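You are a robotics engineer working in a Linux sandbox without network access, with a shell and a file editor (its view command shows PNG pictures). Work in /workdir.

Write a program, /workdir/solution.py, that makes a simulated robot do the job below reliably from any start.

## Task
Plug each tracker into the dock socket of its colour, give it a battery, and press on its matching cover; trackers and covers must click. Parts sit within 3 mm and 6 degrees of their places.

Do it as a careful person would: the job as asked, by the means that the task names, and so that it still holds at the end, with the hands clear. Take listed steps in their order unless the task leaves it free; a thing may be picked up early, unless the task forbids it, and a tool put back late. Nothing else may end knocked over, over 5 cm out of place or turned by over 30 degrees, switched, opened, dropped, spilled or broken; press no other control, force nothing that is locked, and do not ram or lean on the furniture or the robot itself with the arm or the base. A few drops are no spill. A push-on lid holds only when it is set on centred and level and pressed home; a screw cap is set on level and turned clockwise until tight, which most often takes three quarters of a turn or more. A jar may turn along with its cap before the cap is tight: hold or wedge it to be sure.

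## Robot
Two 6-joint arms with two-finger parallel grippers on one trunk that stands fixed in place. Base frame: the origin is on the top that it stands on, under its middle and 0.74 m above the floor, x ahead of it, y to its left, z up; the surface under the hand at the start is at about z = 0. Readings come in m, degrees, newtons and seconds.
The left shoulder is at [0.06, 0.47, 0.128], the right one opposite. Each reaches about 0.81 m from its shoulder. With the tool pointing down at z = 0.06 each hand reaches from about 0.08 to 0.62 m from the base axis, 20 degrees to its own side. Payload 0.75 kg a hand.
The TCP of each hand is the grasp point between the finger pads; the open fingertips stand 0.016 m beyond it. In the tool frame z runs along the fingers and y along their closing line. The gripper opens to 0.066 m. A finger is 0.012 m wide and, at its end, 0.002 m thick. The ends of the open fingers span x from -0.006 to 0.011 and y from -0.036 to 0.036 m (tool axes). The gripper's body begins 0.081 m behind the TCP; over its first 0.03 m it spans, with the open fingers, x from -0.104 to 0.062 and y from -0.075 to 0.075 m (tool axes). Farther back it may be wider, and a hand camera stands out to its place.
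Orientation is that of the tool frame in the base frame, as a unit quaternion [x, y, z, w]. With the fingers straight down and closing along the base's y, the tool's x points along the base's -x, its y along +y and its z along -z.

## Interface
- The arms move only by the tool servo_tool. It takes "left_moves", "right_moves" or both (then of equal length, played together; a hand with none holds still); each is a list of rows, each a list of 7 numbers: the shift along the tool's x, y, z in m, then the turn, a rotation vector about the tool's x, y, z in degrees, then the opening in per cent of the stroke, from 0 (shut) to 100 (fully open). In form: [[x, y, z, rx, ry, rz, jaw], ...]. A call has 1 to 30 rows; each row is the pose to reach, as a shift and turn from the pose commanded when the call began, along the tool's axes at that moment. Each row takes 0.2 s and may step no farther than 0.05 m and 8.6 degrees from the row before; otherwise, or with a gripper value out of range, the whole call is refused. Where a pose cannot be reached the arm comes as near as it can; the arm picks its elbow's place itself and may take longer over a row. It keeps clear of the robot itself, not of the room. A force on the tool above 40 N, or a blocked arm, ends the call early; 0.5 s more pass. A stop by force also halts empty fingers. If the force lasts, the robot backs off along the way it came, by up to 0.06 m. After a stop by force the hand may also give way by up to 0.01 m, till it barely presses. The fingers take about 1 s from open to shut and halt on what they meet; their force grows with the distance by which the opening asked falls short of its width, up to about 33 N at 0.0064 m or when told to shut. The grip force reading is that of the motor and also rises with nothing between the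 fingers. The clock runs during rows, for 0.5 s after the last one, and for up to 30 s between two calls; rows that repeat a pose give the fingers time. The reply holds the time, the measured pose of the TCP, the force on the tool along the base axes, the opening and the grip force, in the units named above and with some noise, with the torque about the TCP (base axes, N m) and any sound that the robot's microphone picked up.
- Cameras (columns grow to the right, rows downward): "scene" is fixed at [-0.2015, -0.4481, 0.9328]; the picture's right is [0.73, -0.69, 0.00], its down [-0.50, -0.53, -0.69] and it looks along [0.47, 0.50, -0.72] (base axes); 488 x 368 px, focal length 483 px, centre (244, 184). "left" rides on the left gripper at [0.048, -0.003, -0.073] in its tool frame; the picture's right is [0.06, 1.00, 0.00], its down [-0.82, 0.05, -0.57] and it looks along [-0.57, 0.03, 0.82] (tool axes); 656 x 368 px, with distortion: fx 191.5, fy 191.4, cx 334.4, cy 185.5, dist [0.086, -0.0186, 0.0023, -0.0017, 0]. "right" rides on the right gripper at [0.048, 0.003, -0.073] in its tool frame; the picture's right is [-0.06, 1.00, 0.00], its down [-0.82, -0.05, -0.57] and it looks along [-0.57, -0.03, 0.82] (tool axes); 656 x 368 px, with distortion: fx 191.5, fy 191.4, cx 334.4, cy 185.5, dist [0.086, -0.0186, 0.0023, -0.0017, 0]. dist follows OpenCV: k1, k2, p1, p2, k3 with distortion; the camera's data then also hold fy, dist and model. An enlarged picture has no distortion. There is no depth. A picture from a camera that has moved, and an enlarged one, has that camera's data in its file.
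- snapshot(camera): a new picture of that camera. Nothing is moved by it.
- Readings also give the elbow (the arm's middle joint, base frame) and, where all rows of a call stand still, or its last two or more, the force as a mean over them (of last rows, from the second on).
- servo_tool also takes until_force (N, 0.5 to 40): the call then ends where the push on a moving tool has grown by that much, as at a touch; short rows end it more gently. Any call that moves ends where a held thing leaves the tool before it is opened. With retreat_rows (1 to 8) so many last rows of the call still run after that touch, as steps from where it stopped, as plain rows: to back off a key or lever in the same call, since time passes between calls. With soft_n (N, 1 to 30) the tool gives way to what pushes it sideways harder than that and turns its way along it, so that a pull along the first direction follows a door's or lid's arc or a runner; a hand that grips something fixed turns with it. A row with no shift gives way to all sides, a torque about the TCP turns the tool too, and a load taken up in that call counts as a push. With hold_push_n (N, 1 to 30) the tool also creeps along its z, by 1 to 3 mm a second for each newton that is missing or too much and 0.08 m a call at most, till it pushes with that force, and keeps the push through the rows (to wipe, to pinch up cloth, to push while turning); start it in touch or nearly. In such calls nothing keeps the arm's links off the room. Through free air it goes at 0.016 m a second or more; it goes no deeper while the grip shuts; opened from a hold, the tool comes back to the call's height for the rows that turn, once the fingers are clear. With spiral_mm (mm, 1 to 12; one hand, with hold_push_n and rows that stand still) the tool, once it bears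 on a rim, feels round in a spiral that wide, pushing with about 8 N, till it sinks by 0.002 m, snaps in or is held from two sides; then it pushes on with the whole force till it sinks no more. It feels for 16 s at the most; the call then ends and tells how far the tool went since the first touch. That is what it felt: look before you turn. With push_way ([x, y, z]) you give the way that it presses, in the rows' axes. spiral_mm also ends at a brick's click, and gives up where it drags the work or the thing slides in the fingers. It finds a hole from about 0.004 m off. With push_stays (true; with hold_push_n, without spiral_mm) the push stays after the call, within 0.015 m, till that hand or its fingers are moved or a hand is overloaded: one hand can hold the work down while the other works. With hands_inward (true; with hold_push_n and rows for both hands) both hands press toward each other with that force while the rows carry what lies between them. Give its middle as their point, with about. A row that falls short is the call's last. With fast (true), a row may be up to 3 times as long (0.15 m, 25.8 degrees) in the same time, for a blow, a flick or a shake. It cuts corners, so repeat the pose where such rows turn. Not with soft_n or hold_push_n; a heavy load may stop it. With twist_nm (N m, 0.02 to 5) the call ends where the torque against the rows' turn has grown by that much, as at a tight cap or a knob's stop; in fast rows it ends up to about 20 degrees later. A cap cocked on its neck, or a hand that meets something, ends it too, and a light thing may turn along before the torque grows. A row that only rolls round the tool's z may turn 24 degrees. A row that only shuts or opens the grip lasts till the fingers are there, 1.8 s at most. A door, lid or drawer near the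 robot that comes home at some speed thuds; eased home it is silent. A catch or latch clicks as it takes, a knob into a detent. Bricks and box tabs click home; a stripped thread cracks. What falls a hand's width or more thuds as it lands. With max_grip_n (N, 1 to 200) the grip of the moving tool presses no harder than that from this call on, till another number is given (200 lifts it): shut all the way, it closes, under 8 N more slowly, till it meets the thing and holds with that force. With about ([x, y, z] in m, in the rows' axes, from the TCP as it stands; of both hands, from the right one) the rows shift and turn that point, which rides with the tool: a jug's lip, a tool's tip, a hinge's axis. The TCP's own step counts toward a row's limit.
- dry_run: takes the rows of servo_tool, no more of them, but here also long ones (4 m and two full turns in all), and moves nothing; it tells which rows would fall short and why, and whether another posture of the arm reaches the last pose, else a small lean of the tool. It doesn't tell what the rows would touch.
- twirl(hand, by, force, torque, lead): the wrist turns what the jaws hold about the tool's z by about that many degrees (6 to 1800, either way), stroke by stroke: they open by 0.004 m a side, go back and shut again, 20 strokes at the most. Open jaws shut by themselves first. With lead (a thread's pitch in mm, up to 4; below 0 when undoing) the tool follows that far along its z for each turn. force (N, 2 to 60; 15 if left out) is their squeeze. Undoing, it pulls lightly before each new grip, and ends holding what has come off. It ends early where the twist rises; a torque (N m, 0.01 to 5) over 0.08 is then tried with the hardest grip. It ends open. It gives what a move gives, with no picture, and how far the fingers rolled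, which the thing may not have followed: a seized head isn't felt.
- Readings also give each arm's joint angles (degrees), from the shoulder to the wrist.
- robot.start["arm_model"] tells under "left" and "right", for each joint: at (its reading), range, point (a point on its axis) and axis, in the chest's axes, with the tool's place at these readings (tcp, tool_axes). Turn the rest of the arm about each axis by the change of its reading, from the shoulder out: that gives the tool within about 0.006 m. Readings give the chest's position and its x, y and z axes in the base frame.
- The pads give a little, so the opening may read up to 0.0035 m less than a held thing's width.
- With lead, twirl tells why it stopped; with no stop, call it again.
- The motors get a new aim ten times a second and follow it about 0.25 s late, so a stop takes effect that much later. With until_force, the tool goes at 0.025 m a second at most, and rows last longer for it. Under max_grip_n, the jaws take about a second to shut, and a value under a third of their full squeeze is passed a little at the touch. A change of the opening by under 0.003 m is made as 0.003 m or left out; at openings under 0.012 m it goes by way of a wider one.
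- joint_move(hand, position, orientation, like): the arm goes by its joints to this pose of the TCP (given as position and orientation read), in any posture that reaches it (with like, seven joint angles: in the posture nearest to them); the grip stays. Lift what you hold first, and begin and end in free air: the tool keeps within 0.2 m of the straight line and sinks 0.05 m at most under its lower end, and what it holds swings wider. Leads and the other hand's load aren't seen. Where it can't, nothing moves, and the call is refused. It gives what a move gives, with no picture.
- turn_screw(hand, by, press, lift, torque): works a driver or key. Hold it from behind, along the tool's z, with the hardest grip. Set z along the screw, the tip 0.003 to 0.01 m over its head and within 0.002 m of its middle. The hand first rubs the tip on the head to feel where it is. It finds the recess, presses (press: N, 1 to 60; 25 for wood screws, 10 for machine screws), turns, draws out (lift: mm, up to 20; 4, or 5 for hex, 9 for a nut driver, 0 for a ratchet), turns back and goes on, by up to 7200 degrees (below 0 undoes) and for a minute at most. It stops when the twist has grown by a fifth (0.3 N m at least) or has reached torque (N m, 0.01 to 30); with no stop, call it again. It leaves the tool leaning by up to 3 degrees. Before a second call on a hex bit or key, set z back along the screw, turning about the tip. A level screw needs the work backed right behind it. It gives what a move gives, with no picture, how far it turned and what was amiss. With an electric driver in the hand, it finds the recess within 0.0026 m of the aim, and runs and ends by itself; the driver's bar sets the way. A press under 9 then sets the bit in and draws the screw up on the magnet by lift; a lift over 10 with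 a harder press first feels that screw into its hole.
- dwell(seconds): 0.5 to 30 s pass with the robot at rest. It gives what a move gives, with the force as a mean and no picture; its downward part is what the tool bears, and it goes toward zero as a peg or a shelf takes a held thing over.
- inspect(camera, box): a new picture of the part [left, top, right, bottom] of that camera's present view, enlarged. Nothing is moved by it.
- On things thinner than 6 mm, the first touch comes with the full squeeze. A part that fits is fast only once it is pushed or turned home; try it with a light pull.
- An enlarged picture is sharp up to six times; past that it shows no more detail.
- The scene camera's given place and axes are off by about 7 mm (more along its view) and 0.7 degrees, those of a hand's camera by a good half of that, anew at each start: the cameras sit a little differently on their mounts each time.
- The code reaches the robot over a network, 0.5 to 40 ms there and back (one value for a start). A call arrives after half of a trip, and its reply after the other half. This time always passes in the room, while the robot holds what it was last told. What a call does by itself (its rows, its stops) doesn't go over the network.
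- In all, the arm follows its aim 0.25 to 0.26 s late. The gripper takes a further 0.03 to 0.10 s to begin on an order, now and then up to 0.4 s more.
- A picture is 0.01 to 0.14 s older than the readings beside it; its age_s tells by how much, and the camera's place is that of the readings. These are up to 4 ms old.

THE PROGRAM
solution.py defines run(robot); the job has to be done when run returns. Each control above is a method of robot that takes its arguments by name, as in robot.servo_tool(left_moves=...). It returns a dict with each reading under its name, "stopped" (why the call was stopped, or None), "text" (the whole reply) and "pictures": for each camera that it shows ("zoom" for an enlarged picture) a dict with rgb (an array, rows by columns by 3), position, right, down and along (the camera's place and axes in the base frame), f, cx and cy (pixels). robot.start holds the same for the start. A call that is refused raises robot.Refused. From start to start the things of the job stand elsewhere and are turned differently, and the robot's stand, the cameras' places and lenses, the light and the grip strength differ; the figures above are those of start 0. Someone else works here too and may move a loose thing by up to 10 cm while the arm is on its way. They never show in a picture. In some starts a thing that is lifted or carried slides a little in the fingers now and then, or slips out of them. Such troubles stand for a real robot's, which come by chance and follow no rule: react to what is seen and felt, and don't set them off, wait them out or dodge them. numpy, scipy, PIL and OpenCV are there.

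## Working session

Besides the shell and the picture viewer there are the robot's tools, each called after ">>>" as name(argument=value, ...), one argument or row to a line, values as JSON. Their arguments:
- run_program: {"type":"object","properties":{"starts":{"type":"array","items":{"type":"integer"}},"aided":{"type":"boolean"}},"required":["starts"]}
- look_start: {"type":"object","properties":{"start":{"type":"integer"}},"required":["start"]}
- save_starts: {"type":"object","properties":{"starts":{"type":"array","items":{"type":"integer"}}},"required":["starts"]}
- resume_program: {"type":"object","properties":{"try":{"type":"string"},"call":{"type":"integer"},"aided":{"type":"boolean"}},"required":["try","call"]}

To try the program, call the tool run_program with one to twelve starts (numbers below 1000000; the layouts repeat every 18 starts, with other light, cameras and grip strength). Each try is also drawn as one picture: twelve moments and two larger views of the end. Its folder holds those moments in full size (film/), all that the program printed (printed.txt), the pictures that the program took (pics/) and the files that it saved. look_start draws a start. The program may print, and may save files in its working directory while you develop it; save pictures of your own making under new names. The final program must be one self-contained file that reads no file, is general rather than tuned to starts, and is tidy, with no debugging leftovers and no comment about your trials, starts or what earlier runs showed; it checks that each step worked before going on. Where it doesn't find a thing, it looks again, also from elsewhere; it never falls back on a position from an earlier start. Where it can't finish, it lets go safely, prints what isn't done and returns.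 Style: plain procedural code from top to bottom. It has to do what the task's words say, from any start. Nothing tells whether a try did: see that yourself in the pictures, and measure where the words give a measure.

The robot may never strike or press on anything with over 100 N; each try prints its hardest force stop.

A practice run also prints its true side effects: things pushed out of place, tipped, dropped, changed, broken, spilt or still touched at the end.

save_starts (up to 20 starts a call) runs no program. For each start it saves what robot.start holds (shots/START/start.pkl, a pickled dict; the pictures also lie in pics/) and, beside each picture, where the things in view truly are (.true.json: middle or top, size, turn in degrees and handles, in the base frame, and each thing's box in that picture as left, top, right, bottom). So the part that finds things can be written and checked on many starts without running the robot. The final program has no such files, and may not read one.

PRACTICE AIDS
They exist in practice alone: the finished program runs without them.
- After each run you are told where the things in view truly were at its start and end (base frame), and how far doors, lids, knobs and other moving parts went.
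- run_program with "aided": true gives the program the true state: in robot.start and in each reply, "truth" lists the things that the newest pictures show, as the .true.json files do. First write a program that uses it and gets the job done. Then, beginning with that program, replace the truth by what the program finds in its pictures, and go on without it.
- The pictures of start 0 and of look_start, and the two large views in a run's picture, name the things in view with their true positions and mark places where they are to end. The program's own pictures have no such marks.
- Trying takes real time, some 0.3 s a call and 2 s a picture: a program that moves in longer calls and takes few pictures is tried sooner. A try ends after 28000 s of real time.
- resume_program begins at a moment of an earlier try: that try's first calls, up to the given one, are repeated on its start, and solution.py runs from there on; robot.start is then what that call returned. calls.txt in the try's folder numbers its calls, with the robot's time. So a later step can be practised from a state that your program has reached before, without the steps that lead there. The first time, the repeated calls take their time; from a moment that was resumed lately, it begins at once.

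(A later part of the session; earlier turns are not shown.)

View /workdir/view/a.png

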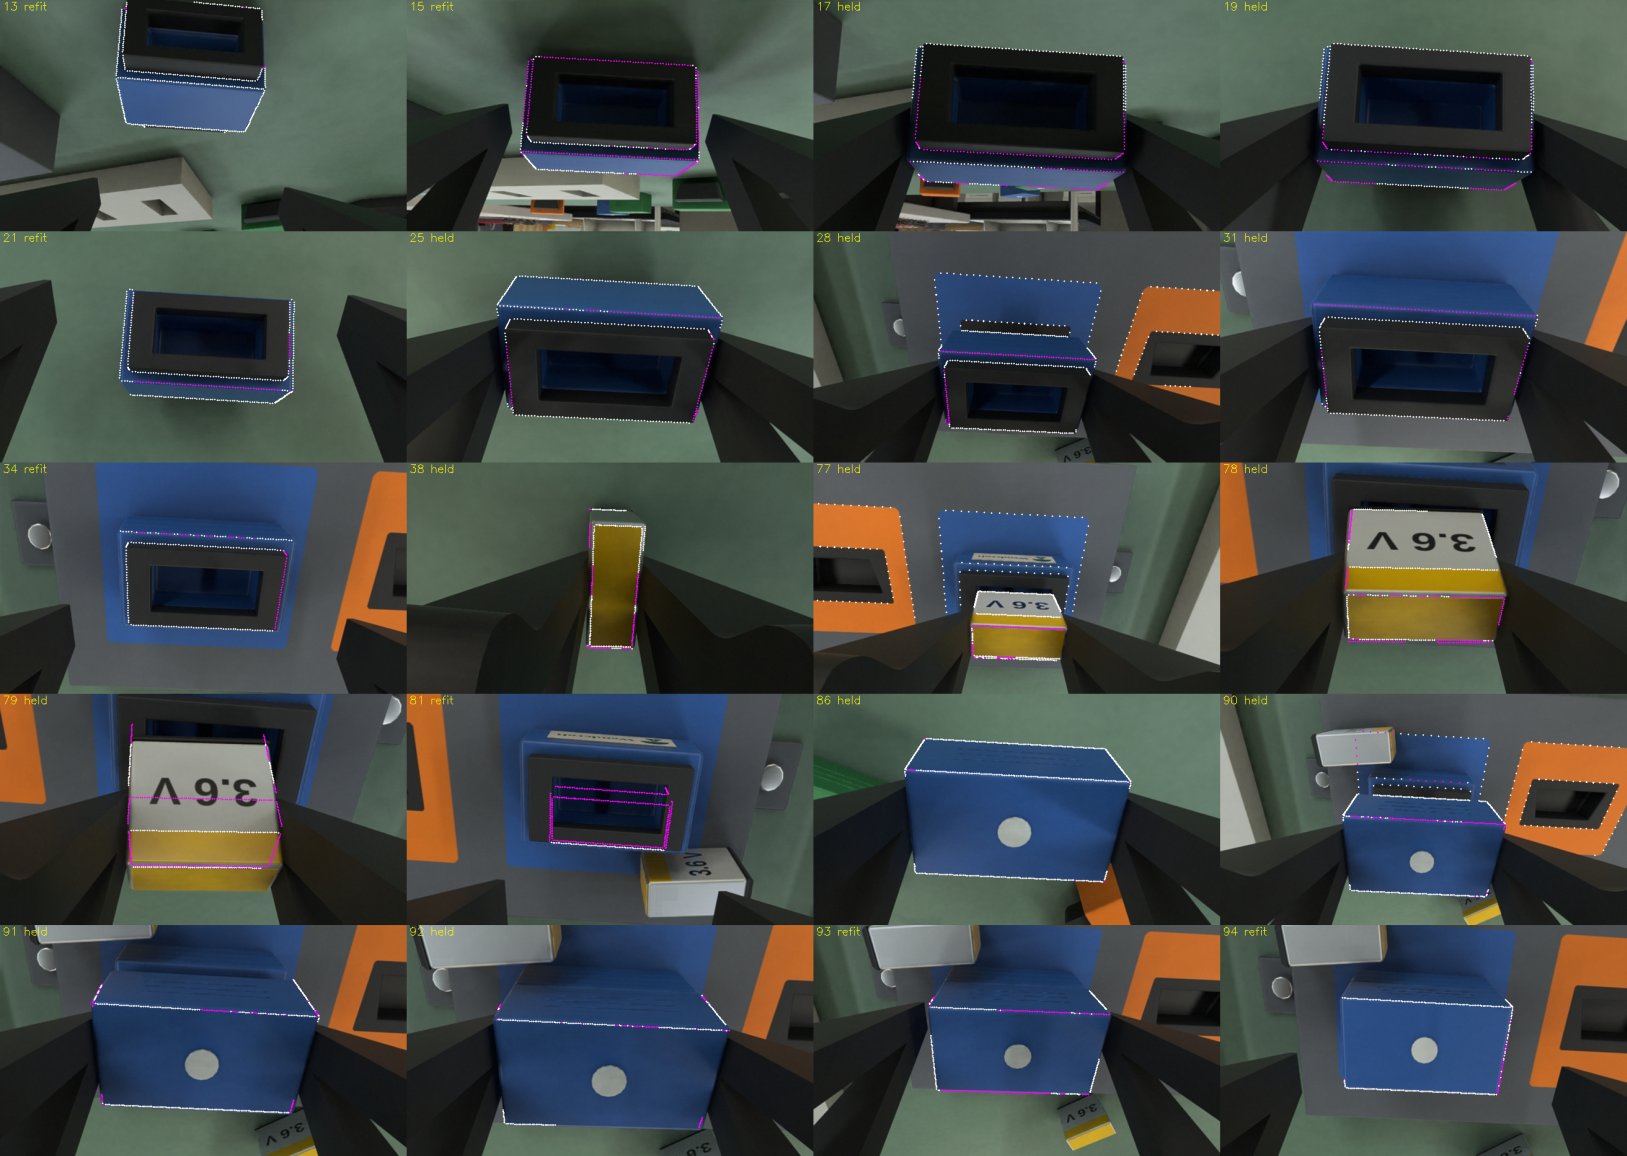

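```bash
cd /workdir && ls && wc -l src/* exp/* tools/* && cat src/a_geom.py src/b_model.py src/c_vision.py
```

```text
exp
pics
runs
shots
solution.py
src
start0
tools
view
  115 src/a_geom.py
   66 src/b_model.py
  175 src/c_vision.py
   68 src/d_kin.py
  112 src/e_arm.py
  103 src/f_dock.py
  239 src/h_plan.py
   45 exp/base.py
   28 exp/dbg.py
   20 exp/e1.py
   91 exp/e2.py
   10 exp/truth.py
    6 tools/build.py
   38 tools/calib.py
   15 tools/dev.py
   18 tools/draw.py
   21 tools/jstat.py
   15 tools/mont.py
    8 tools/show.py
   11 tools/tile.py
 1204 total
"""Plugs the trackers into the dock, gives each a battery and presses on its cover."""
import functools
import itertools

import cv2
import numpy as np
from scipy.optimize import least_squares
from scipy.spatial.transform import Rotation

MM = 0.001
UP = np.array([0.0, 0.0, 1.0])


# ---------------------------------------------------------------- poses

def pose(position=(0, 0, 0), rotation=None):
    T = np.eye(4)
    T[:3, 3] = position
    if rotation is not None:
        T[:3, :3] = rotation
    return T


def turn(vector):
    """Rotation matrix of a rotation vector in degrees."""
    return cv2.Rodrigues(np.radians(np.asarray(vector, float)))[0]


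def turn_of(R):
    """Rotation vector in degrees of a rotation matrix or a pose."""
    return np.degrees(Rotation.from_matrix(R[:3, :3]).as_rotvec())


def spin(x=0.0, y=0.0, z=0.0):
    return pose(rotation=turn([x, y, z]))


def inverse(T):
    return pose(-T[:3, :3].T @ T[:3, 3], T[:3, :3].T)


def apply(T, points):
    return np.asarray(points) @ T[:3, :3].T + T[:3, 3]


def shifted(T, shift):
    return pose(T[:3, 3] + shift, T[:3, :3])


def length(v):
    return float(np.linalg.norm(v))


def apart(A, B):
    """Distance and angle between two poses."""
    return length(A[:3, 3] - B[:3, 3]), length(turn_of(A[:3, :3].T @ B[:3, :3]))


def between(A, B, share):
    return pose(A[:3, 3] + share * (B[:3, 3] - A[:3, 3]),
                turn(share * turn_of(B[:3, :3] @ A[:3, :3].T)) @ A[:3, :3])


def swing(a, b):
    """The smallest rotation that takes direction a to direction b."""
    axis = np.cross(a, b)
    return turn(axis / max(length(axis), 1e-9) * np.degrees(np.arctan2(length(axis), np.dot(a, b))))


# ---------------------------------------------------------------- solids

def solid(bottom, top, paint):
    """Convex solid between two outlines (mm) whose corners match."""
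    corners = np.vstack([bottom, top]) * MM
    n = len(bottom)
    faces = [list(range(n)), list(range(n, 2 * n))]
    faces += [[i, (i + 1) % n, n + (i + 1) % n, n + i] for i in range(n)]
    planes = []
    for face in faces:
        p = corners[face] - corners[face].mean(0)
        normal = np.cross(p, np.roll(p, -1, 0)).sum(0)
        normal /= length(normal) * np.sign(normal @ (corners[face].mean(0) - corners.mean(0)))
        planes.append([*normal, normal @ corners[face].mean(0)])
    edges = [(i + k, (i + 1) % n + k) for i in range(n) for k in (0, n)] + [(i, i + n) for i in range(n)]
    return {"corners": corners, "planes": np.array(planes), "edges": corners[np.array(edges)], "paint": paint}


def block(half_x, half_y, z0, z1, paint, x=0.0, y=0.0):
    outline = [(x - half_x, y - half_y), (x + half_x, y - half_y), (x + half_x, y + half_y), (x - half_x, y + half_y)]
    return solid([(*p, z0) for p in outline], [(*p, z1) for p in outline], paint)


def trapezoid(narrow, wide, half_y, z):
    return [(-narrow, -half_y, z), (narrow, -half_y, z), (wide, half_y, z), (-wide, half_y, z)]


def first_hit(bodies, origin, rays):
    """For each ray: the number of the solid that it meets first (or -1), its face and the distance."""
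    which = np.full(len(rays), -1)
    face = np.zeros(len(rays), int)
    depth = np.full(len(rays), np.inf)
    number = 0
    for T, solids in bodies:
        start = T[:3, :3].T @ (origin - T[:3, 3])
        local = rays @ T[:3, :3]
        for s in solids:
            slope = local @ s["planes"][:, :3].T
            slope[np.abs(slope) < 1e-12] = 1e-12
            t = (s["planes"][:, 3] - s["planes"][:, :3] @ start) / slope
            entry = np.where(slope < 0, t, -np.inf)
            near = entry.max(1)
            hit = (near > 0) & (near < np.where(slope > 0, t, np.inf).min(1)) & (near < depth)
            which[hit], face[hit], depth[hit] = number, entry.argmax(1)[hit], near[hit]
            number += 1
    return which, face, depth


# ---------------------------------------------------------------- the things

COLOURS = ("blue", "orange", "green")
HANDS = ("left", "right")
DOCK_TOP = 0.035
SOCKET_PITCH = 0.085
SEAT_HEIGHT = {"tracker": 0.0, "battery": 0.014, "cover": 0.024}

ARMS = {}
WORLD = {"dock": None, "sockets": {}, "parts": [], "fitted": [], "props": [], "scene": np.eye(4)}


@functools.lru_cache
def part_solids(kind, colour):
    """A part in its own frame: x along it, z up when it is fitted, the origin under its body."""
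    if kind == "tracker":
        return [block(24.8, 13.8, 0.2, 23.8, colour), block(22, 11, 23.8, 30, "dark"),
                solid(trapezoid(15.5, 19.1, 7.5, -10), trapezoid(15.5, 19.1, 7.5, 0.2), "dark"),
                solid(trapezoid(14.3, 17.3, 6.2, -12), trapezoid(15.5, 19.1, 7.5, -10), "dark")]
    if kind == "cover":
        return [block(24.8, 13.75, 0.2, 24.8, colour)]
    return [block(14.8, 5.8, 0, 32, "light"), block(14.3, 5.2, 32, 32.05, "yellow"), block(14.5, 5.85, 24, 31.3, "yellow")]


def corners_of(part):
    return np.vstack([s["corners"] for s in part_solids(part["kind"], part["colour"])])


def resting(kind, up):
    """A part's pose on the table when this axis of it points up."""
    R = swing(np.array(up, float), UP) if up[2] >= 0 else turn([180, 0, 0])
    corners = corners_of({"kind": kind, "colour": None}) @ R.T
    low, high = corners.min(0), corners.max(0)
    return pose(np.array([-(low[0] + high[0]) / 2, -(low[1] + high[1]) / 2, -low[2]]), R)


def up_axis(T):
    """The axis of a part that points up most nearly."""
    k = int(np.abs(T[2, :3]).argmax())
    return tuple(int(np.sign(T[2, k])) * (i == k) for i in range(3))


def seat(kind, colour):
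    return WORLD["dock"] @ pose([WORLD["sockets"][colour], 0, SEAT_HEIGHT[kind]])


def dock_solids(sockets):
    """The dock with its origin on the middle of its top, x along it and y away from the robot."""
    solids = [block(134.6, 49.7, -DOCK_TOP / MM, 0, "plain")]
    for colour, x in sockets.items():
        solids += [block(33.9, 30.2, 0, 0.05, colour, x / MM), block(24.4, 13, 0, 0.15, "dark", x / MM)]
    return solids


def finger_solids(width, paint="hidden", margin=0.0):
    """Both fingers in the tool frame."""
    solids = []
    for side in (1, -1):
        def section(x0, x1, y0, y1, z):
            y0, y1 = (side * (width / MM / 2 + y) for y in (y0 - margin, y1 + margin))
            return [(x0 - margin, y0, z), (x1 + margin, y0, z), (x1 + margin, y1, z), (x0 - margin, y1, z)]
        solids.append(solid(section(-1.7, 8.3, -0.1, 1.5, 16 + margin), section(-20.5, 18.9, 5.2, 24.4, -36), paint))
        solids.append(solid(section(-20.7, 26.3, 5.2, 50, -36), section(-28.7, 29.3, 8, 50, -70), "hidden"))
    return solids


# ---------------------------------------------------------------- pictures

def soft(x):
    return 1.0 / (1.0 + np.exp(-np.clip(x, -30, 30)))


def likeness(rgb, paint):
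    """How well colours (last axis) agree with a paint, from 0 to 1."""
    rgb = rgb + 6.0
    u, v = np.log(rgb[..., 1] / rgb[..., 0]), np.log(rgb[..., 1] / rgb[..., 2])
    bright = rgb.max(-1)
    if paint == "green":
        return soft((u + v - 0.85) / 0.05) * soft((u - 0.35) / 0.04) * soft((v - 0.2) / 0.04) * soft((bright - 36) / 3)
    if paint == "blue":
        return soft((u - v - 0.52) / 0.05) * soft((-v - 0.17) / 0.03) * soft((bright - 40) / 3)
    if paint == "orange":
        return soft((-u - 0.27 - 0.085 * v) / 0.025) * soft((v - 0.36) / 0.05) * soft((bright - 50) / 4)
    if paint == "yellow":
        return soft((u + 0.27 + 0.085 * v) / 0.025) * soft((0.08 - u) / 0.04) * soft((v - 0.62) / 0.06) * soft((bright - 60) / 4)
    plain = soft((0.62 - np.abs(u) - np.abs(v)) / 0.06)
    if paint == "dark":
        return soft((88 - bright) / 7) * np.maximum(plain, soft((40 - bright) / 4))
    if paint == "grey":
        return plain * soft((0.06 - v) / 0.025) * soft((bright - 50) / 5)
    return plain * soft((bright - 55) / 6)


def view_of(picture):
    axes = np.column_stack([picture["right"], picture["down"], picture["along"]])
    return {"T": pose(picture["position"], Rotation.from_matrix(axes).as_matrix()), "f": picture["f"],
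            "middle": np.array([picture["cx"], picture["cy"]]) - 0.5,
            "rgb": cv2.GaussianBlur(picture["rgb"].astype(np.float32), (0, 0), 0.7), "fingers": []}


def project(view, points):
    p = (np.asarray(points) - view["T"][:3, 3]) @ view["T"][:3, :3]
    return view["middle"] + view["f"] * p[..., :2] / np.maximum(p[..., 2:], 0.005)


def rays_of(view, pixels):
    flat = (np.asarray(pixels) - view["middle"]) / view["f"]
    return np.concatenate([flat, np.ones_like(flat[..., :1])], -1) @ view["T"][:3, :3].T


def on_level(view, pixels, z):
    """Where the rays through these pixels meet the level z."""
    rays = rays_of(view, pixels)
    return view["T"][:3, 3] + rays * (z - view["T"][2, 3]) / np.minimum(rays[..., 2:], -0.02)


def inside(view, pixels, margin=0):
    rows, columns = view["rgb"].shape[:2]
    return ((pixels >= margin) & (pixels <= np.array([columns, rows]) - 1 - margin)).all(-1)


def colours_at(view, pixels):
    pixels = pixels.astype(np.float32)
    return cv2.remap(view["rgb"], pixels[..., 0], pixels[..., 1], cv2.INTER_LINEAR, borderMode=cv2.BORDER_REPLICATE)


def pixel_size(view, T):
    return max(float((T[:3, 3] - view["T"][:3, 3]) @ view["T"][:3, 2]), 0.04) / view["f"]


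def visible_edges(view, T, solids, others):
    """Points on the model's visible edges, with their normal in the picture and the paints on both sides."""
    edges = np.vstack([s["edges"] for s in solids])
    sizes = np.linalg.norm(edges[:, 1] - edges[:, 0], axis=1)
    step = max(2.0 * pixel_size(view, T), sizes.sum() / 1500)
    counts = (sizes / step).astype(int)
    edge = np.repeat(np.arange(len(edges)), counts)
    share = (np.arange(counts.sum()) - np.repeat(np.cumsum(counts) - counts, counts) + 1.0) / (counts[edge] + 1.0)
    way = (edges[:, 1] - edges[:, 0])[edge]
    local = edges[edge, 0] + way * share[:, None]
    depth = apply(inverse(view["T"]) @ T, local)[:, 2]
    pixels = project(view, apply(T, local))
    along = project(view, apply(T, local + way / sizes[edge, None] * step)) - pixels
    stride = np.linalg.norm(along, axis=1)
    keep = inside(view, pixels, 3) & (depth > 0.02) & (stride > 0.25 * step * view["f"] / np.maximum(depth, 0.02))
    local, pixels, depth, edge, share = local[keep], pixels[keep], depth[keep], edge[keep], share[keep]
    normal = along[keep][:, ::-1] * [1, -1] / stride[keep, None]
    bodies = [(T, solids)] + list(others) + view["fingers"]
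    paints = np.array([s["paint"] for _, group in bodies for s in group] + ["other"])
    sides = []
    for offset in (-0.1, 0.1, -2.0, 2.0):
        sides.append(first_hit(bodies, view["T"][:3, 3], rays_of(view, pixels + offset * normal)))
    (a, face_a, depth_a), (b, face_b, depth_b) = sides[:2]
    slack = 0.0004 + 1.2 * depth / view["f"]
    own_a = (a >= 0) & (a < len(solids)) & (np.abs(depth_a - depth) < slack)
    own_b = (b >= 0) & (b < len(solids)) & (np.abs(depth_b - depth) < slack)
    keep = (own_a | own_b) & (np.minimum(depth_a, depth_b) > depth - slack) & ((a != b) | (face_a != face_b))
    paint_a, paint_b = paints[sides[2][0]], paints[sides[3][0]]
    keep &= (paint_a != "hidden") & (paint_b != "hidden")
    keep &= (paint_a == paints[a]) & (paint_b == paints[b]) | (paint_a == paint_b)
    keep &= (paint_a != paint_b) | np.isin(paint_a, COLOURS) & (a == b) & (paint_a == paints[a])
    keep &= np.isin(paint_a, COLOURS + ("yellow",)) | np.isin(paint_b, COLOURS + ("yellow",)) \
        | own_a & (paint_a != "plain") | own_b & (paint_b != "plain")
    return {"local": local[keep], "pixels": pixels[keep], "normal": normal[keep], "edge": edge[keep],
            "share": share[keep], "a": paint_a[keep], "b": paint_b[keep]}


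def side_likeness(own, facing, paint, facing_paint):
    """How well the colours on one side of an edge fit the paint that the model has there."""
    if paint not in ("other", "plain"):
        return likeness(own, paint)
    if facing_paint == "dark":
        return soft((own.max(-1) - facing.max(-1) - 14) / 4)
    if facing_paint == "grey":
        return soft((np.log((own[..., 1] + 6) / (own[..., 2] + 6) * (facing[..., 2] + 6) / (facing[..., 1] + 6)) - 0.07) / 0.02)
    if facing_paint == "light":
        return soft((np.abs(own - facing).max(-1) - 18) / 4)
    return 1.0 - likeness(own, facing_paint)


def find_edges(view, points, reach):
    """Seeks each edge point along its normal; gives the offsets in pixels and how sure each one is."""
    reach = int(np.ceil(reach))
    steps = np.arange(-reach - 3, reach + 4)
    line = points["pixels"][:, None] + steps[None, :, None] * points["normal"][:, None]
    profile = colours_at(view, line)
    slope = np.linalg.norm(profile[:, 2:] - profile[:, :-2], axis=-1) / 2
    before, middle, after = slope[:, 1:-3], slope[:, 2:-2], slope[:, 3:-1]
    rgb_a, rgb_b = profile[:, 1:-5], profile[:, 5:-1]
    score = (middle >= before) * (middle > after) * inside(view, line[:, 3:-3], 2) * middle / (middle + 4.0)
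    for a, b in set(zip(points["a"], points["b"])):
        rows = (points["a"] == a) & (points["b"] == b)
        score[rows] *= side_likeness(rgb_a[rows], rgb_b[rows], a, b) * side_likeness(rgb_b[rows], rgb_a[rows], b, a)
        if a == b:
            score[rows] *= soft((np.abs(profile[rows, :-6] - profile[rows, 6:]).max(-1) - 12) / 3)
    best = (score * np.exp(-0.5 * (steps[3:-3] / (1.2 * reach)) ** 2)).argmax(1)
    pick = np.arange(len(best)), best
    bend = np.minimum(before[pick] - 2 * middle[pick] + after[pick], -1e-6)
    return steps[3:-3][best] + np.clip(0.5 * (before[pick] - after[pick]) / bend, -0.5, 0.5), score[pick]


def fit(view, guess, solids, others=(), reach=0.006, slack=(0.02, 10.0), start=None, axes=np.eye(3)):
    """Moves a model until its edges lie on those of the picture.

    slack tells how far the pose may be from the guess (m and degrees, one number or one for each of the axes).
    Gives the pose, the share of the edges that agree and their number.
    """
    T = (guess if start is None else start).copy()
    stiffness = np.concatenate([1 / np.broadcast_to(slack[0], 3), 1 / np.radians(np.broadcast_to(slack[1], 3))])
    frame = np.kron(np.eye(2), axes)
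    prior = frame * stiffness ** 2 @ frame.T
    size = pixel_size(view, T)
    width = float(np.clip(reach / size, 3, 45))
    final = max(2.0, 0.0005 / size)
    widths = [max(width * 0.62 ** k, final) for k in range(2 + int(np.log(max(width / final, 1)) / 0.47))]
    agree, count = 0.0, 0
    for width in widths[:1] + widths + [final]:
        points = visible_edges(view, T, solids, others)
        count = len(points["local"])
        if count < 12:
            return T, 0.0, 0
        offset, sure = find_edges(view, points, width)
        target = points["pixels"] + offset[:, None] * points["normal"]
        trust = np.where(sure > 0.2, sure, 0) * np.where(points["a"] == points["b"], 0.3, 1.0)
        for _ in range(4):
            world = apply(T, points["local"])
            miss = ((target - project(view, world)) * points["normal"]).sum(1)
            p = apply(inverse(view["T"]), world)
            n = points["normal"]
            g = np.column_stack([n, -(n * p[:, :2]).sum(1) / p[:, 2]]) * view["f"] / p[:, 2:] @ view["T"][:3, :3].T
            J = np.hstack([g, np.cross(world - T[:3, 3], g)])
            noise = max(0.3 * width, 0.5)
            weight = trust / (1 + (miss / noise) ** 2) ** 2 / noise ** 2 * min(1.0, 100 / count)
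            back = np.concatenate([guess[:3, 3] - T[:3, 3], np.radians(turn_of(guess[:3, :3] @ T[:3, :3].T))])
            step = np.linalg.solve((J.T * weight) @ J + prior, J.T @ (weight * miss) + prior @ back)
            T = pose(T[:3, 3] + step[:3], turn(np.degrees(step[3:])) @ T[:3, :3])
        outline = points["a"] != points["b"]
        agree = float(((trust > 0) & (np.abs(miss) < 0.7 * final))[outline].mean()) if outline.any() else 0.0
    return T, agree, count
```

```bash
cd /workdir && cat src/d_kin.py src/e_arm.py src/f_dock.py
```

```text
# ---------------------------------------------------------------- kinematics

def learn_arm(robot, hand):
    """Takes the arm's measures from the robot's own description."""
    model = robot.start["arm_model"][hand]
    points = np.array(model["point"])
    upper = points[3] - points[1]
    heading = np.radians(model["at"][0]) * model["axis"][0][2]
    outward = upper[0] * np.cos(heading) + upper[1] * np.sin(heading)
    read = pose(robot.start[hand + "_position"], Rotation.from_quat(robot.start[hand + "_orientation"]).as_matrix())
    camera = inverse(read) @ view_of(robot.start["pictures"][hand])["T"]
    return {"sign": model["axis"][0][2], "shoulder": points[1] + robot.start["chest position"],
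            "upper": length(upper), "bend": np.degrees(np.arctan2(outward, upper[2])) - model["at"][1],
            "fore": length(points[5] - points[3]), "hand": length(np.array(model["tcp"]) - points[5]),
            "range": np.array(model["range"])[[0, 1, 3, 4, 5, 6]],
            "camera": camera, "mount": camera, "offsets": np.zeros(6), "base": np.eye(4), "aim": read, "jaw": 100.0, "held": None,
            "lag": np.array([[-0.1, 0.2, 0.1, -0.2, -0.3, -0.2], [0.2, 2.4, 0.7, 0.3, 0.45, 0.2]])}


def axis_turns(axis, degrees):
    c, s = np.cos(np.radians(degrees)), np.sin(np.radians(degrees))
    R = np.zeros(np.shape(degrees) + (3, 3))
    i, j = (axis + 1) % 3, (axis + 2) % 3
    R[..., axis, axis] = 1
    R[..., i, i], R[..., i, j], R[..., j, i], R[..., j, j] = c, -s, s, c
    return R


def forward(hand, q):
    """Tool poses of joint angles (degrees); takes stacks as well."""
    arm, q = ARMS[hand], np.asarray(q, float)
    waist = axis_turns(2, arm["sign"] * q[..., 0])
    upper = waist @ axis_turns(1, q[..., 1] + arm["bend"])
    fore = waist @ axis_turns(1, q[..., 1] + q[..., 2])
    R = fore @ axis_turns(2, arm["sign"] * q[..., 3]) @ axis_turns(1, q[..., 4]) @ axis_turns(2, arm["sign"] * q[..., 5])
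    T = np.zeros(q.shape[:-1] + (4, 4))
    T[..., :3, :3], T[..., 3, 3] = R, 1
    T[..., :3, 3] = arm["shoulder"] + arm["upper"] * upper[..., 2] + arm["fore"] * fore[..., 2] + arm["hand"] * R[..., 2]
    return T


def joints(hand, T):
    """Joint angles of tool poses, elbow up; out of reach, the arm is stretched."""
    arm = ARMS[hand]
    wrist = T[..., :3, 3] - arm["hand"] * T[..., :3, 2] - arm["shoulder"]
    out, up = np.hypot(wrist[..., 0], wrist[..., 1]), wrist[..., 2]
    span, a, b = np.hypot(out, up), arm["upper"], arm["fore"]
    waist = np.degrees(np.arctan2(wrist[..., 1], wrist[..., 0]))
    upper = np.arctan2(out, up) - np.arccos(np.clip((a * a + span * span - b * b) / (2 * a * span), -1, 1))
    fore = np.degrees(np.arctan2(out - a * np.sin(upper), up - a * np.cos(upper)))
    M = np.swapaxes(axis_turns(2, waist) @ axis_turns(1, fore), -1, -2) @ T[..., :3, :3]
    shoulder = np.degrees(upper) - arm["bend"]
    return np.stack([arm["sign"] * waist, shoulder, fore - shoulder,
                     arm["sign"] * np.degrees(np.arctan2(M[..., 1, 2], M[..., 0, 2])),
                     np.degrees(np.arccos(np.clip(M[..., 2, 2], -1, 1))),
                     arm["sign"] * np.degrees(np.arctan2(M[..., 2, 1], -M[..., 2, 0]))], -1)


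def placed(hand, q):
    """Where the tool really is at these joint readings."""
    return ARMS[hand]["base"] @ forward(hand, q + ARMS[hand]["offsets"])


def posture(hand, T):
    """The joint readings at which the tool really has this pose."""
    return joints(hand, inverse(ARMS[hand]["base"]) @ T) - ARMS[hand]["offsets"]


# ---------------------------------------------------------------- moving and looking

def note(reply):
    """Keeps the readings of a reply."""
    for hand, arm in ARMS.items():
        arm["read"] = pose(reply[hand + "_position"], Rotation.from_quat(reply[hand + "_orientation"]).as_matrix())
        arm["width"], arm["force"] = reply[hand + "_width"], np.array(reply[hand + "_force"])
    return reply


def angles(hand):
    return joints(hand, ARMS[hand]["read"])


def tool(hand):
    return placed(hand, angles(hand))


def rows_to(hand, poses):
    arm = ARMS[hand]
    steps = [inverse(arm["aim"]) @ T for T in poses]
    return [[float(x) for x in (*D[:3, 3], *turn_of(D), arm["jaw"])] for D in steps]


def play(robot, hand, poses, **options):
    """Sends commanded poses, one a row; ends at the first stop."""
    arm = ARMS[hand]
    for first in range(0, len(poses), 20):
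        some = poses[first:first + 20]
        reply = note(robot.servo_tool(**{hand + "_moves": rows_to(hand, some)}, **options))
        arm["aim"] = arm["read"] if reply["stopped"] else some[-1]
        if reply["stopped"]:
            break
    return reply


def joint_path(hand, a, b, stride=0.04):
    """Joint angles from a to b, close enough together to be rows."""
    dense = forward(hand, np.linspace(a, b, 21))
    way = np.linalg.norm(np.diff(dense[:, :3, 3], axis=0), axis=1).max() * 20
    roll = np.degrees(Rotation.from_matrix(np.swapaxes(dense[:-1, :3, :3], 1, 2) @ dense[1:, :3, :3]).magnitude()).max() * 20
    return np.linspace(a, b, 1 + int(np.ceil(max(way / stride, roll / 8.0, 1))))[1:]


def straight_path(A, B, stride):
    way, roll = apart(A, B)
    count = int(np.ceil(max(way / stride, roll / 8.0, 1)))
    return [between(A, B, k / count) for k in range(1, count + 1)]


def command(robot, hand, path, rest=1, **options):
    """Follows joint angles; each joint is asked for as much more as it lags in its direction."""
    arm = ARMS[hand]
    asked, before = joints(hand, arm["aim"]), angles(hand)
    start, poses = before, [arm["aim"]]
    for q in path:
        moves = np.abs(q - before) > DEAD_BAND
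        asked = np.where(moves, q - np.where(q > before, arm["lag"][0], arm["lag"][1]), asked)
        before = np.where(moves, q, before)
        poses += straight_path(poses[-1], forward(hand, asked), 0.049)
    reply = play(robot, hand, poses[1:] + poses[-1:] * rest, **options)
    if not reply["stopped"]:
        lag, moved = joints(hand, arm["read"]) - asked, angles(hand) - start
        last = path[-1] - (path[-2] if len(path) > 1 else start)
        for k, sign in enumerate((1, -1)):
            shown = (sign * last > DEAD_BAND) & ((sign * moved > 0.15) | (sign * (lag - arm["lag"][k]) < 0))
            arm["lag"][k] += np.where(shown, 0.6 * np.clip(lag - arm["lag"][k], -1.5, 1.5), 0)
    return reply


def glide(robot, hand, goal, stride=0.02, **options):
    """Moves the tool in a straight line."""
    return command(robot, hand, posture(hand, np.array(straight_path(tool(hand), goal, stride))), **options)


def grip(robot, hand, width, **options):
    arm = ARMS[hand]
    arm["jaw"] = float(np.clip(100 * width / 0.066, 0, 100))
    return play(robot, hand, [arm["aim"]] * 2, **options)


def frame_for(picture, camera, points, margin):
    """The box of a camera's picture that holds these points."""
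    rows, columns = picture["rgb"].shape[:2]
    if points is None:
        return [0, 0, columns, rows]
    p = apply(inverse(camera), points)
    flat = np.clip(p[:, :2] / np.maximum(p[:, 2:], 0.01), -1.8, 1.8)
    square = np.minimum((flat ** 2).sum(1, keepdims=True), 3.5)
    k1, k2 = picture.get("dist", (0, 0))[:2]
    pixels = flat * (1 + k1 * square + k2 * square ** 2) * picture["f"] + [picture["cx"], picture["cy"]]
    half = np.maximum(np.ptp(pixels, axis=0) / 2 + margin * picture["f"] / max(p[:, 2].mean(), 0.05), 25)
    half = np.minimum(np.maximum(half, half[::-1] * [1.0, 0.5]), [columns / 2, rows / 2])
    middle = np.clip((pixels.min(0) + pixels.max(0)) / 2, half, [columns, rows] - half)
    return [int(x) for x in (*(middle - half), *(middle + half))]


def look(robot, hand, points=None, margin=0.015):
    """An undistorted picture of a hand's camera, enlarged round these points."""
    arm = ARMS[hand]
    box = frame_for(robot.start["pictures"][hand], tool(hand) @ arm["mount"], points, margin)
    view = view_of(robot.inspect(camera=hand, box=box)["pictures"]["zoom"])
    view["joints"] = joints(hand, view["T"] @ inverse(arm["camera"]))
    view["tool"] = placed(hand, view["joints"])
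    view["T"] = view["tool"] @ arm["mount"]
    view["fingers"] = [(view["tool"], finger_solids(arm["width"], margin=0.8))]
    return view


DEAD_BAND = np.array([0.04, 0.08, 0.06, 0.1, 0.1, 0.2])


# ---------------------------------------------------------------- the dock and the calibration

def patches(view, paint, hidden=None):
    """Outlines of the patches of one paint in a picture."""
    mask = likeness(view["rgb"], paint) > 0.5
    if hidden is not None:
        mask &= ~hidden
    outlines = cv2.findContours(mask.astype(np.uint8), cv2.RETR_EXTERNAL, cv2.CHAIN_APPROX_NONE)[0]
    return [outline[:, 0] for outline in outlines if len(outline) > 12]


def find_dock(view):
    """Three coloured frames in a row give the dock's pose and the places of its sockets."""
    middles = []
    for colour in COLOURS:
        boxes = [cv2.minAreaRect(on_level(view, outline, DOCK_TOP)[:, :2].astype(np.float32))
                 for outline in patches(view, colour)]
        middles.append([middle for middle, size, _ in boxes if 0.035 < min(size) and 0.05 < max(size) < 0.095])
    best, found = 0.02, None
    for three in itertools.product(*middles):
        three = np.array(three)
        centre = three.mean(0)
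        axis = np.linalg.svd(three - centre)[2][0]
        axis *= np.sign(axis[0] * centre[1] - axis[1] * centre[0])
        places = (np.argsort(np.argsort(three @ axis)) - 1) * SOCKET_PITCH
        miss = length(centre + places[:, None] * axis - three)
        if miss < best:
            heading = np.degrees(np.arctan2(axis[1], axis[0]))
            best, found = miss, (pose([*centre, DOCK_TOP], turn([0, 0, heading])), dict(zip(COLOURS, places)))
    return found


def measure_mount(robot, hand):
    """Finds how the camera sits on the hand from where it sees the fingertips."""
    arm = ARMS[hand]
    view = look(robot, hand, apply(tool(hand), [(0, -0.05, 0.02), (0, 0.05, 0.02), (0, 0, -0.02)]), 0.008)
    view["fingers"] = []
    tries = [fit(view, view["tool"], finger_solids(arm["width"], "dark"), reach=0.006, slack=(0.005, 0.3),
                 start=view["tool"] @ pose([x, y, 0])) for x, y in ((0, 0), (0.005, 0), (-0.005, 0), (0, 0.004), (0, -0.004))]
    T, agree, count = max(tries, key=lambda t: t[1] * t[2])
    return (inverse(T) @ view["T"], agree) if count > 60 else (arm["mount"], 0.0)


def sight_dock(view):
    """The corners of the frames and their pixels, where the dock can be fitted to this picture."""
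    solids = dock_solids(WORLD["sockets"])
    starts = [WORLD["dock"]] + [found[0] for found in [find_dock(view)] if found]
    T, agree, count = max((fit(view, start, solids, reach=0.012, slack=(0.03, 6.0)) for start in starts),
                          key=lambda t: t[1] * t[2])
    if agree < 0.6 or count < 120:
        return None
    corners = np.vstack([s["corners"][4:] for s in solids[1::2]])
    pixels = project(view, apply(T, corners))
    free = inside(view, pixels) & (first_hit(view["fingers"], view["T"][:3, 3], rays_of(view, pixels))[0] < 0)
    return corners[free], pixels[free]


def calibrate(sightings, mounts):
    """Finds the errors of each arm's stand, joints and camera that put the dock in one place in all pictures."""
    def unpack(x):
        dock = pose(WORLD["dock"][:3, 3] + [x[0] * MM, x[1] * MM, 0], turn([0, 0, x[2]]) @ WORLD["dock"][:3, :3])
        for hand, p in zip(HANDS, x[3:].reshape(2, -1)):
            arm = ARMS[hand]
            arm["offsets"], arm["mount"] = p[:6], pose(p[6:9] * MM, turn(p[9:12])) @ mounts[hand]
            arm["base"] = pose(arm["shoulder"] + p[12:15] * MM, turn([*p[15:], 0])) @ pose(-arm["shoulder"])
        return dock

    def misses(x):
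        dock = unpack(x)
        out = [x / spread]
        for hand, view, corners, pixels in sightings:
            camera = placed(hand, view["joints"]) @ ARMS[hand]["mount"]
            out.append((project({**view, "T": camera}, apply(dock, corners)) - pixels).ravel() / view["f"] / 0.002)
        return np.concatenate(out)

    spread = np.array([30, 30, 6] + [2, 2, 2, 3, 3, 2, 0.6, 0.4, 0.8, 0.3, 0.3, 0.3, 4, 4, 2, 0.4, 0.4] * 2, float)
    result = least_squares(misses, np.zeros(len(spread)), max_nfev=8)
    WORLD["dock"] = unpack(result.x)
    return float(np.sqrt(np.mean(result.fun[len(spread):] ** 2)))


def aimed(point, distance, lean, towards, roll):
    """A tool pose that points at a place from a distance, leaning towards a compass direction."""
    R = turn([0, 0, towards]) @ turn([0, lean, 0]) @ turn([0, 0, roll - towards]) @ turn([0, 180, 0])
    return pose(np.asarray(point) - distance * R[:, 2], R)


def bearing(hand, point):
    """The compass direction from a place to the hand's shoulder."""
    way = ARMS[hand]["shoulder"] - point
    return float(np.degrees(np.arctan2(way[1], way[0])))


def dock_views(hand):
    """Tool poses that show the dock from near and far, with the wrist turned many ways."""
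    centre = WORLD["dock"][:3, 3]
    home, side = bearing(hand, centre), np.sign(ARMS[hand]["shoulder"][1])
    views = [aimed(centre + [0.08, 0.33 * side, 0.14], 0, 0, 0, -100 * side),
             aimed(centre + [-0.02, 0.24 * side, 0.11], 0, 40, 90 * side, -85 * side)]
    return views + [aimed(centre, distance, lean, home + side * aside, 180 + home + side * roll)
                    for distance, lean, aside, roll in ((0.15, 20, 10, -120), (0.24, 45, 25, -30), (0.19, 30, 10, 45), (0.15, 22, 20, 135))]
```

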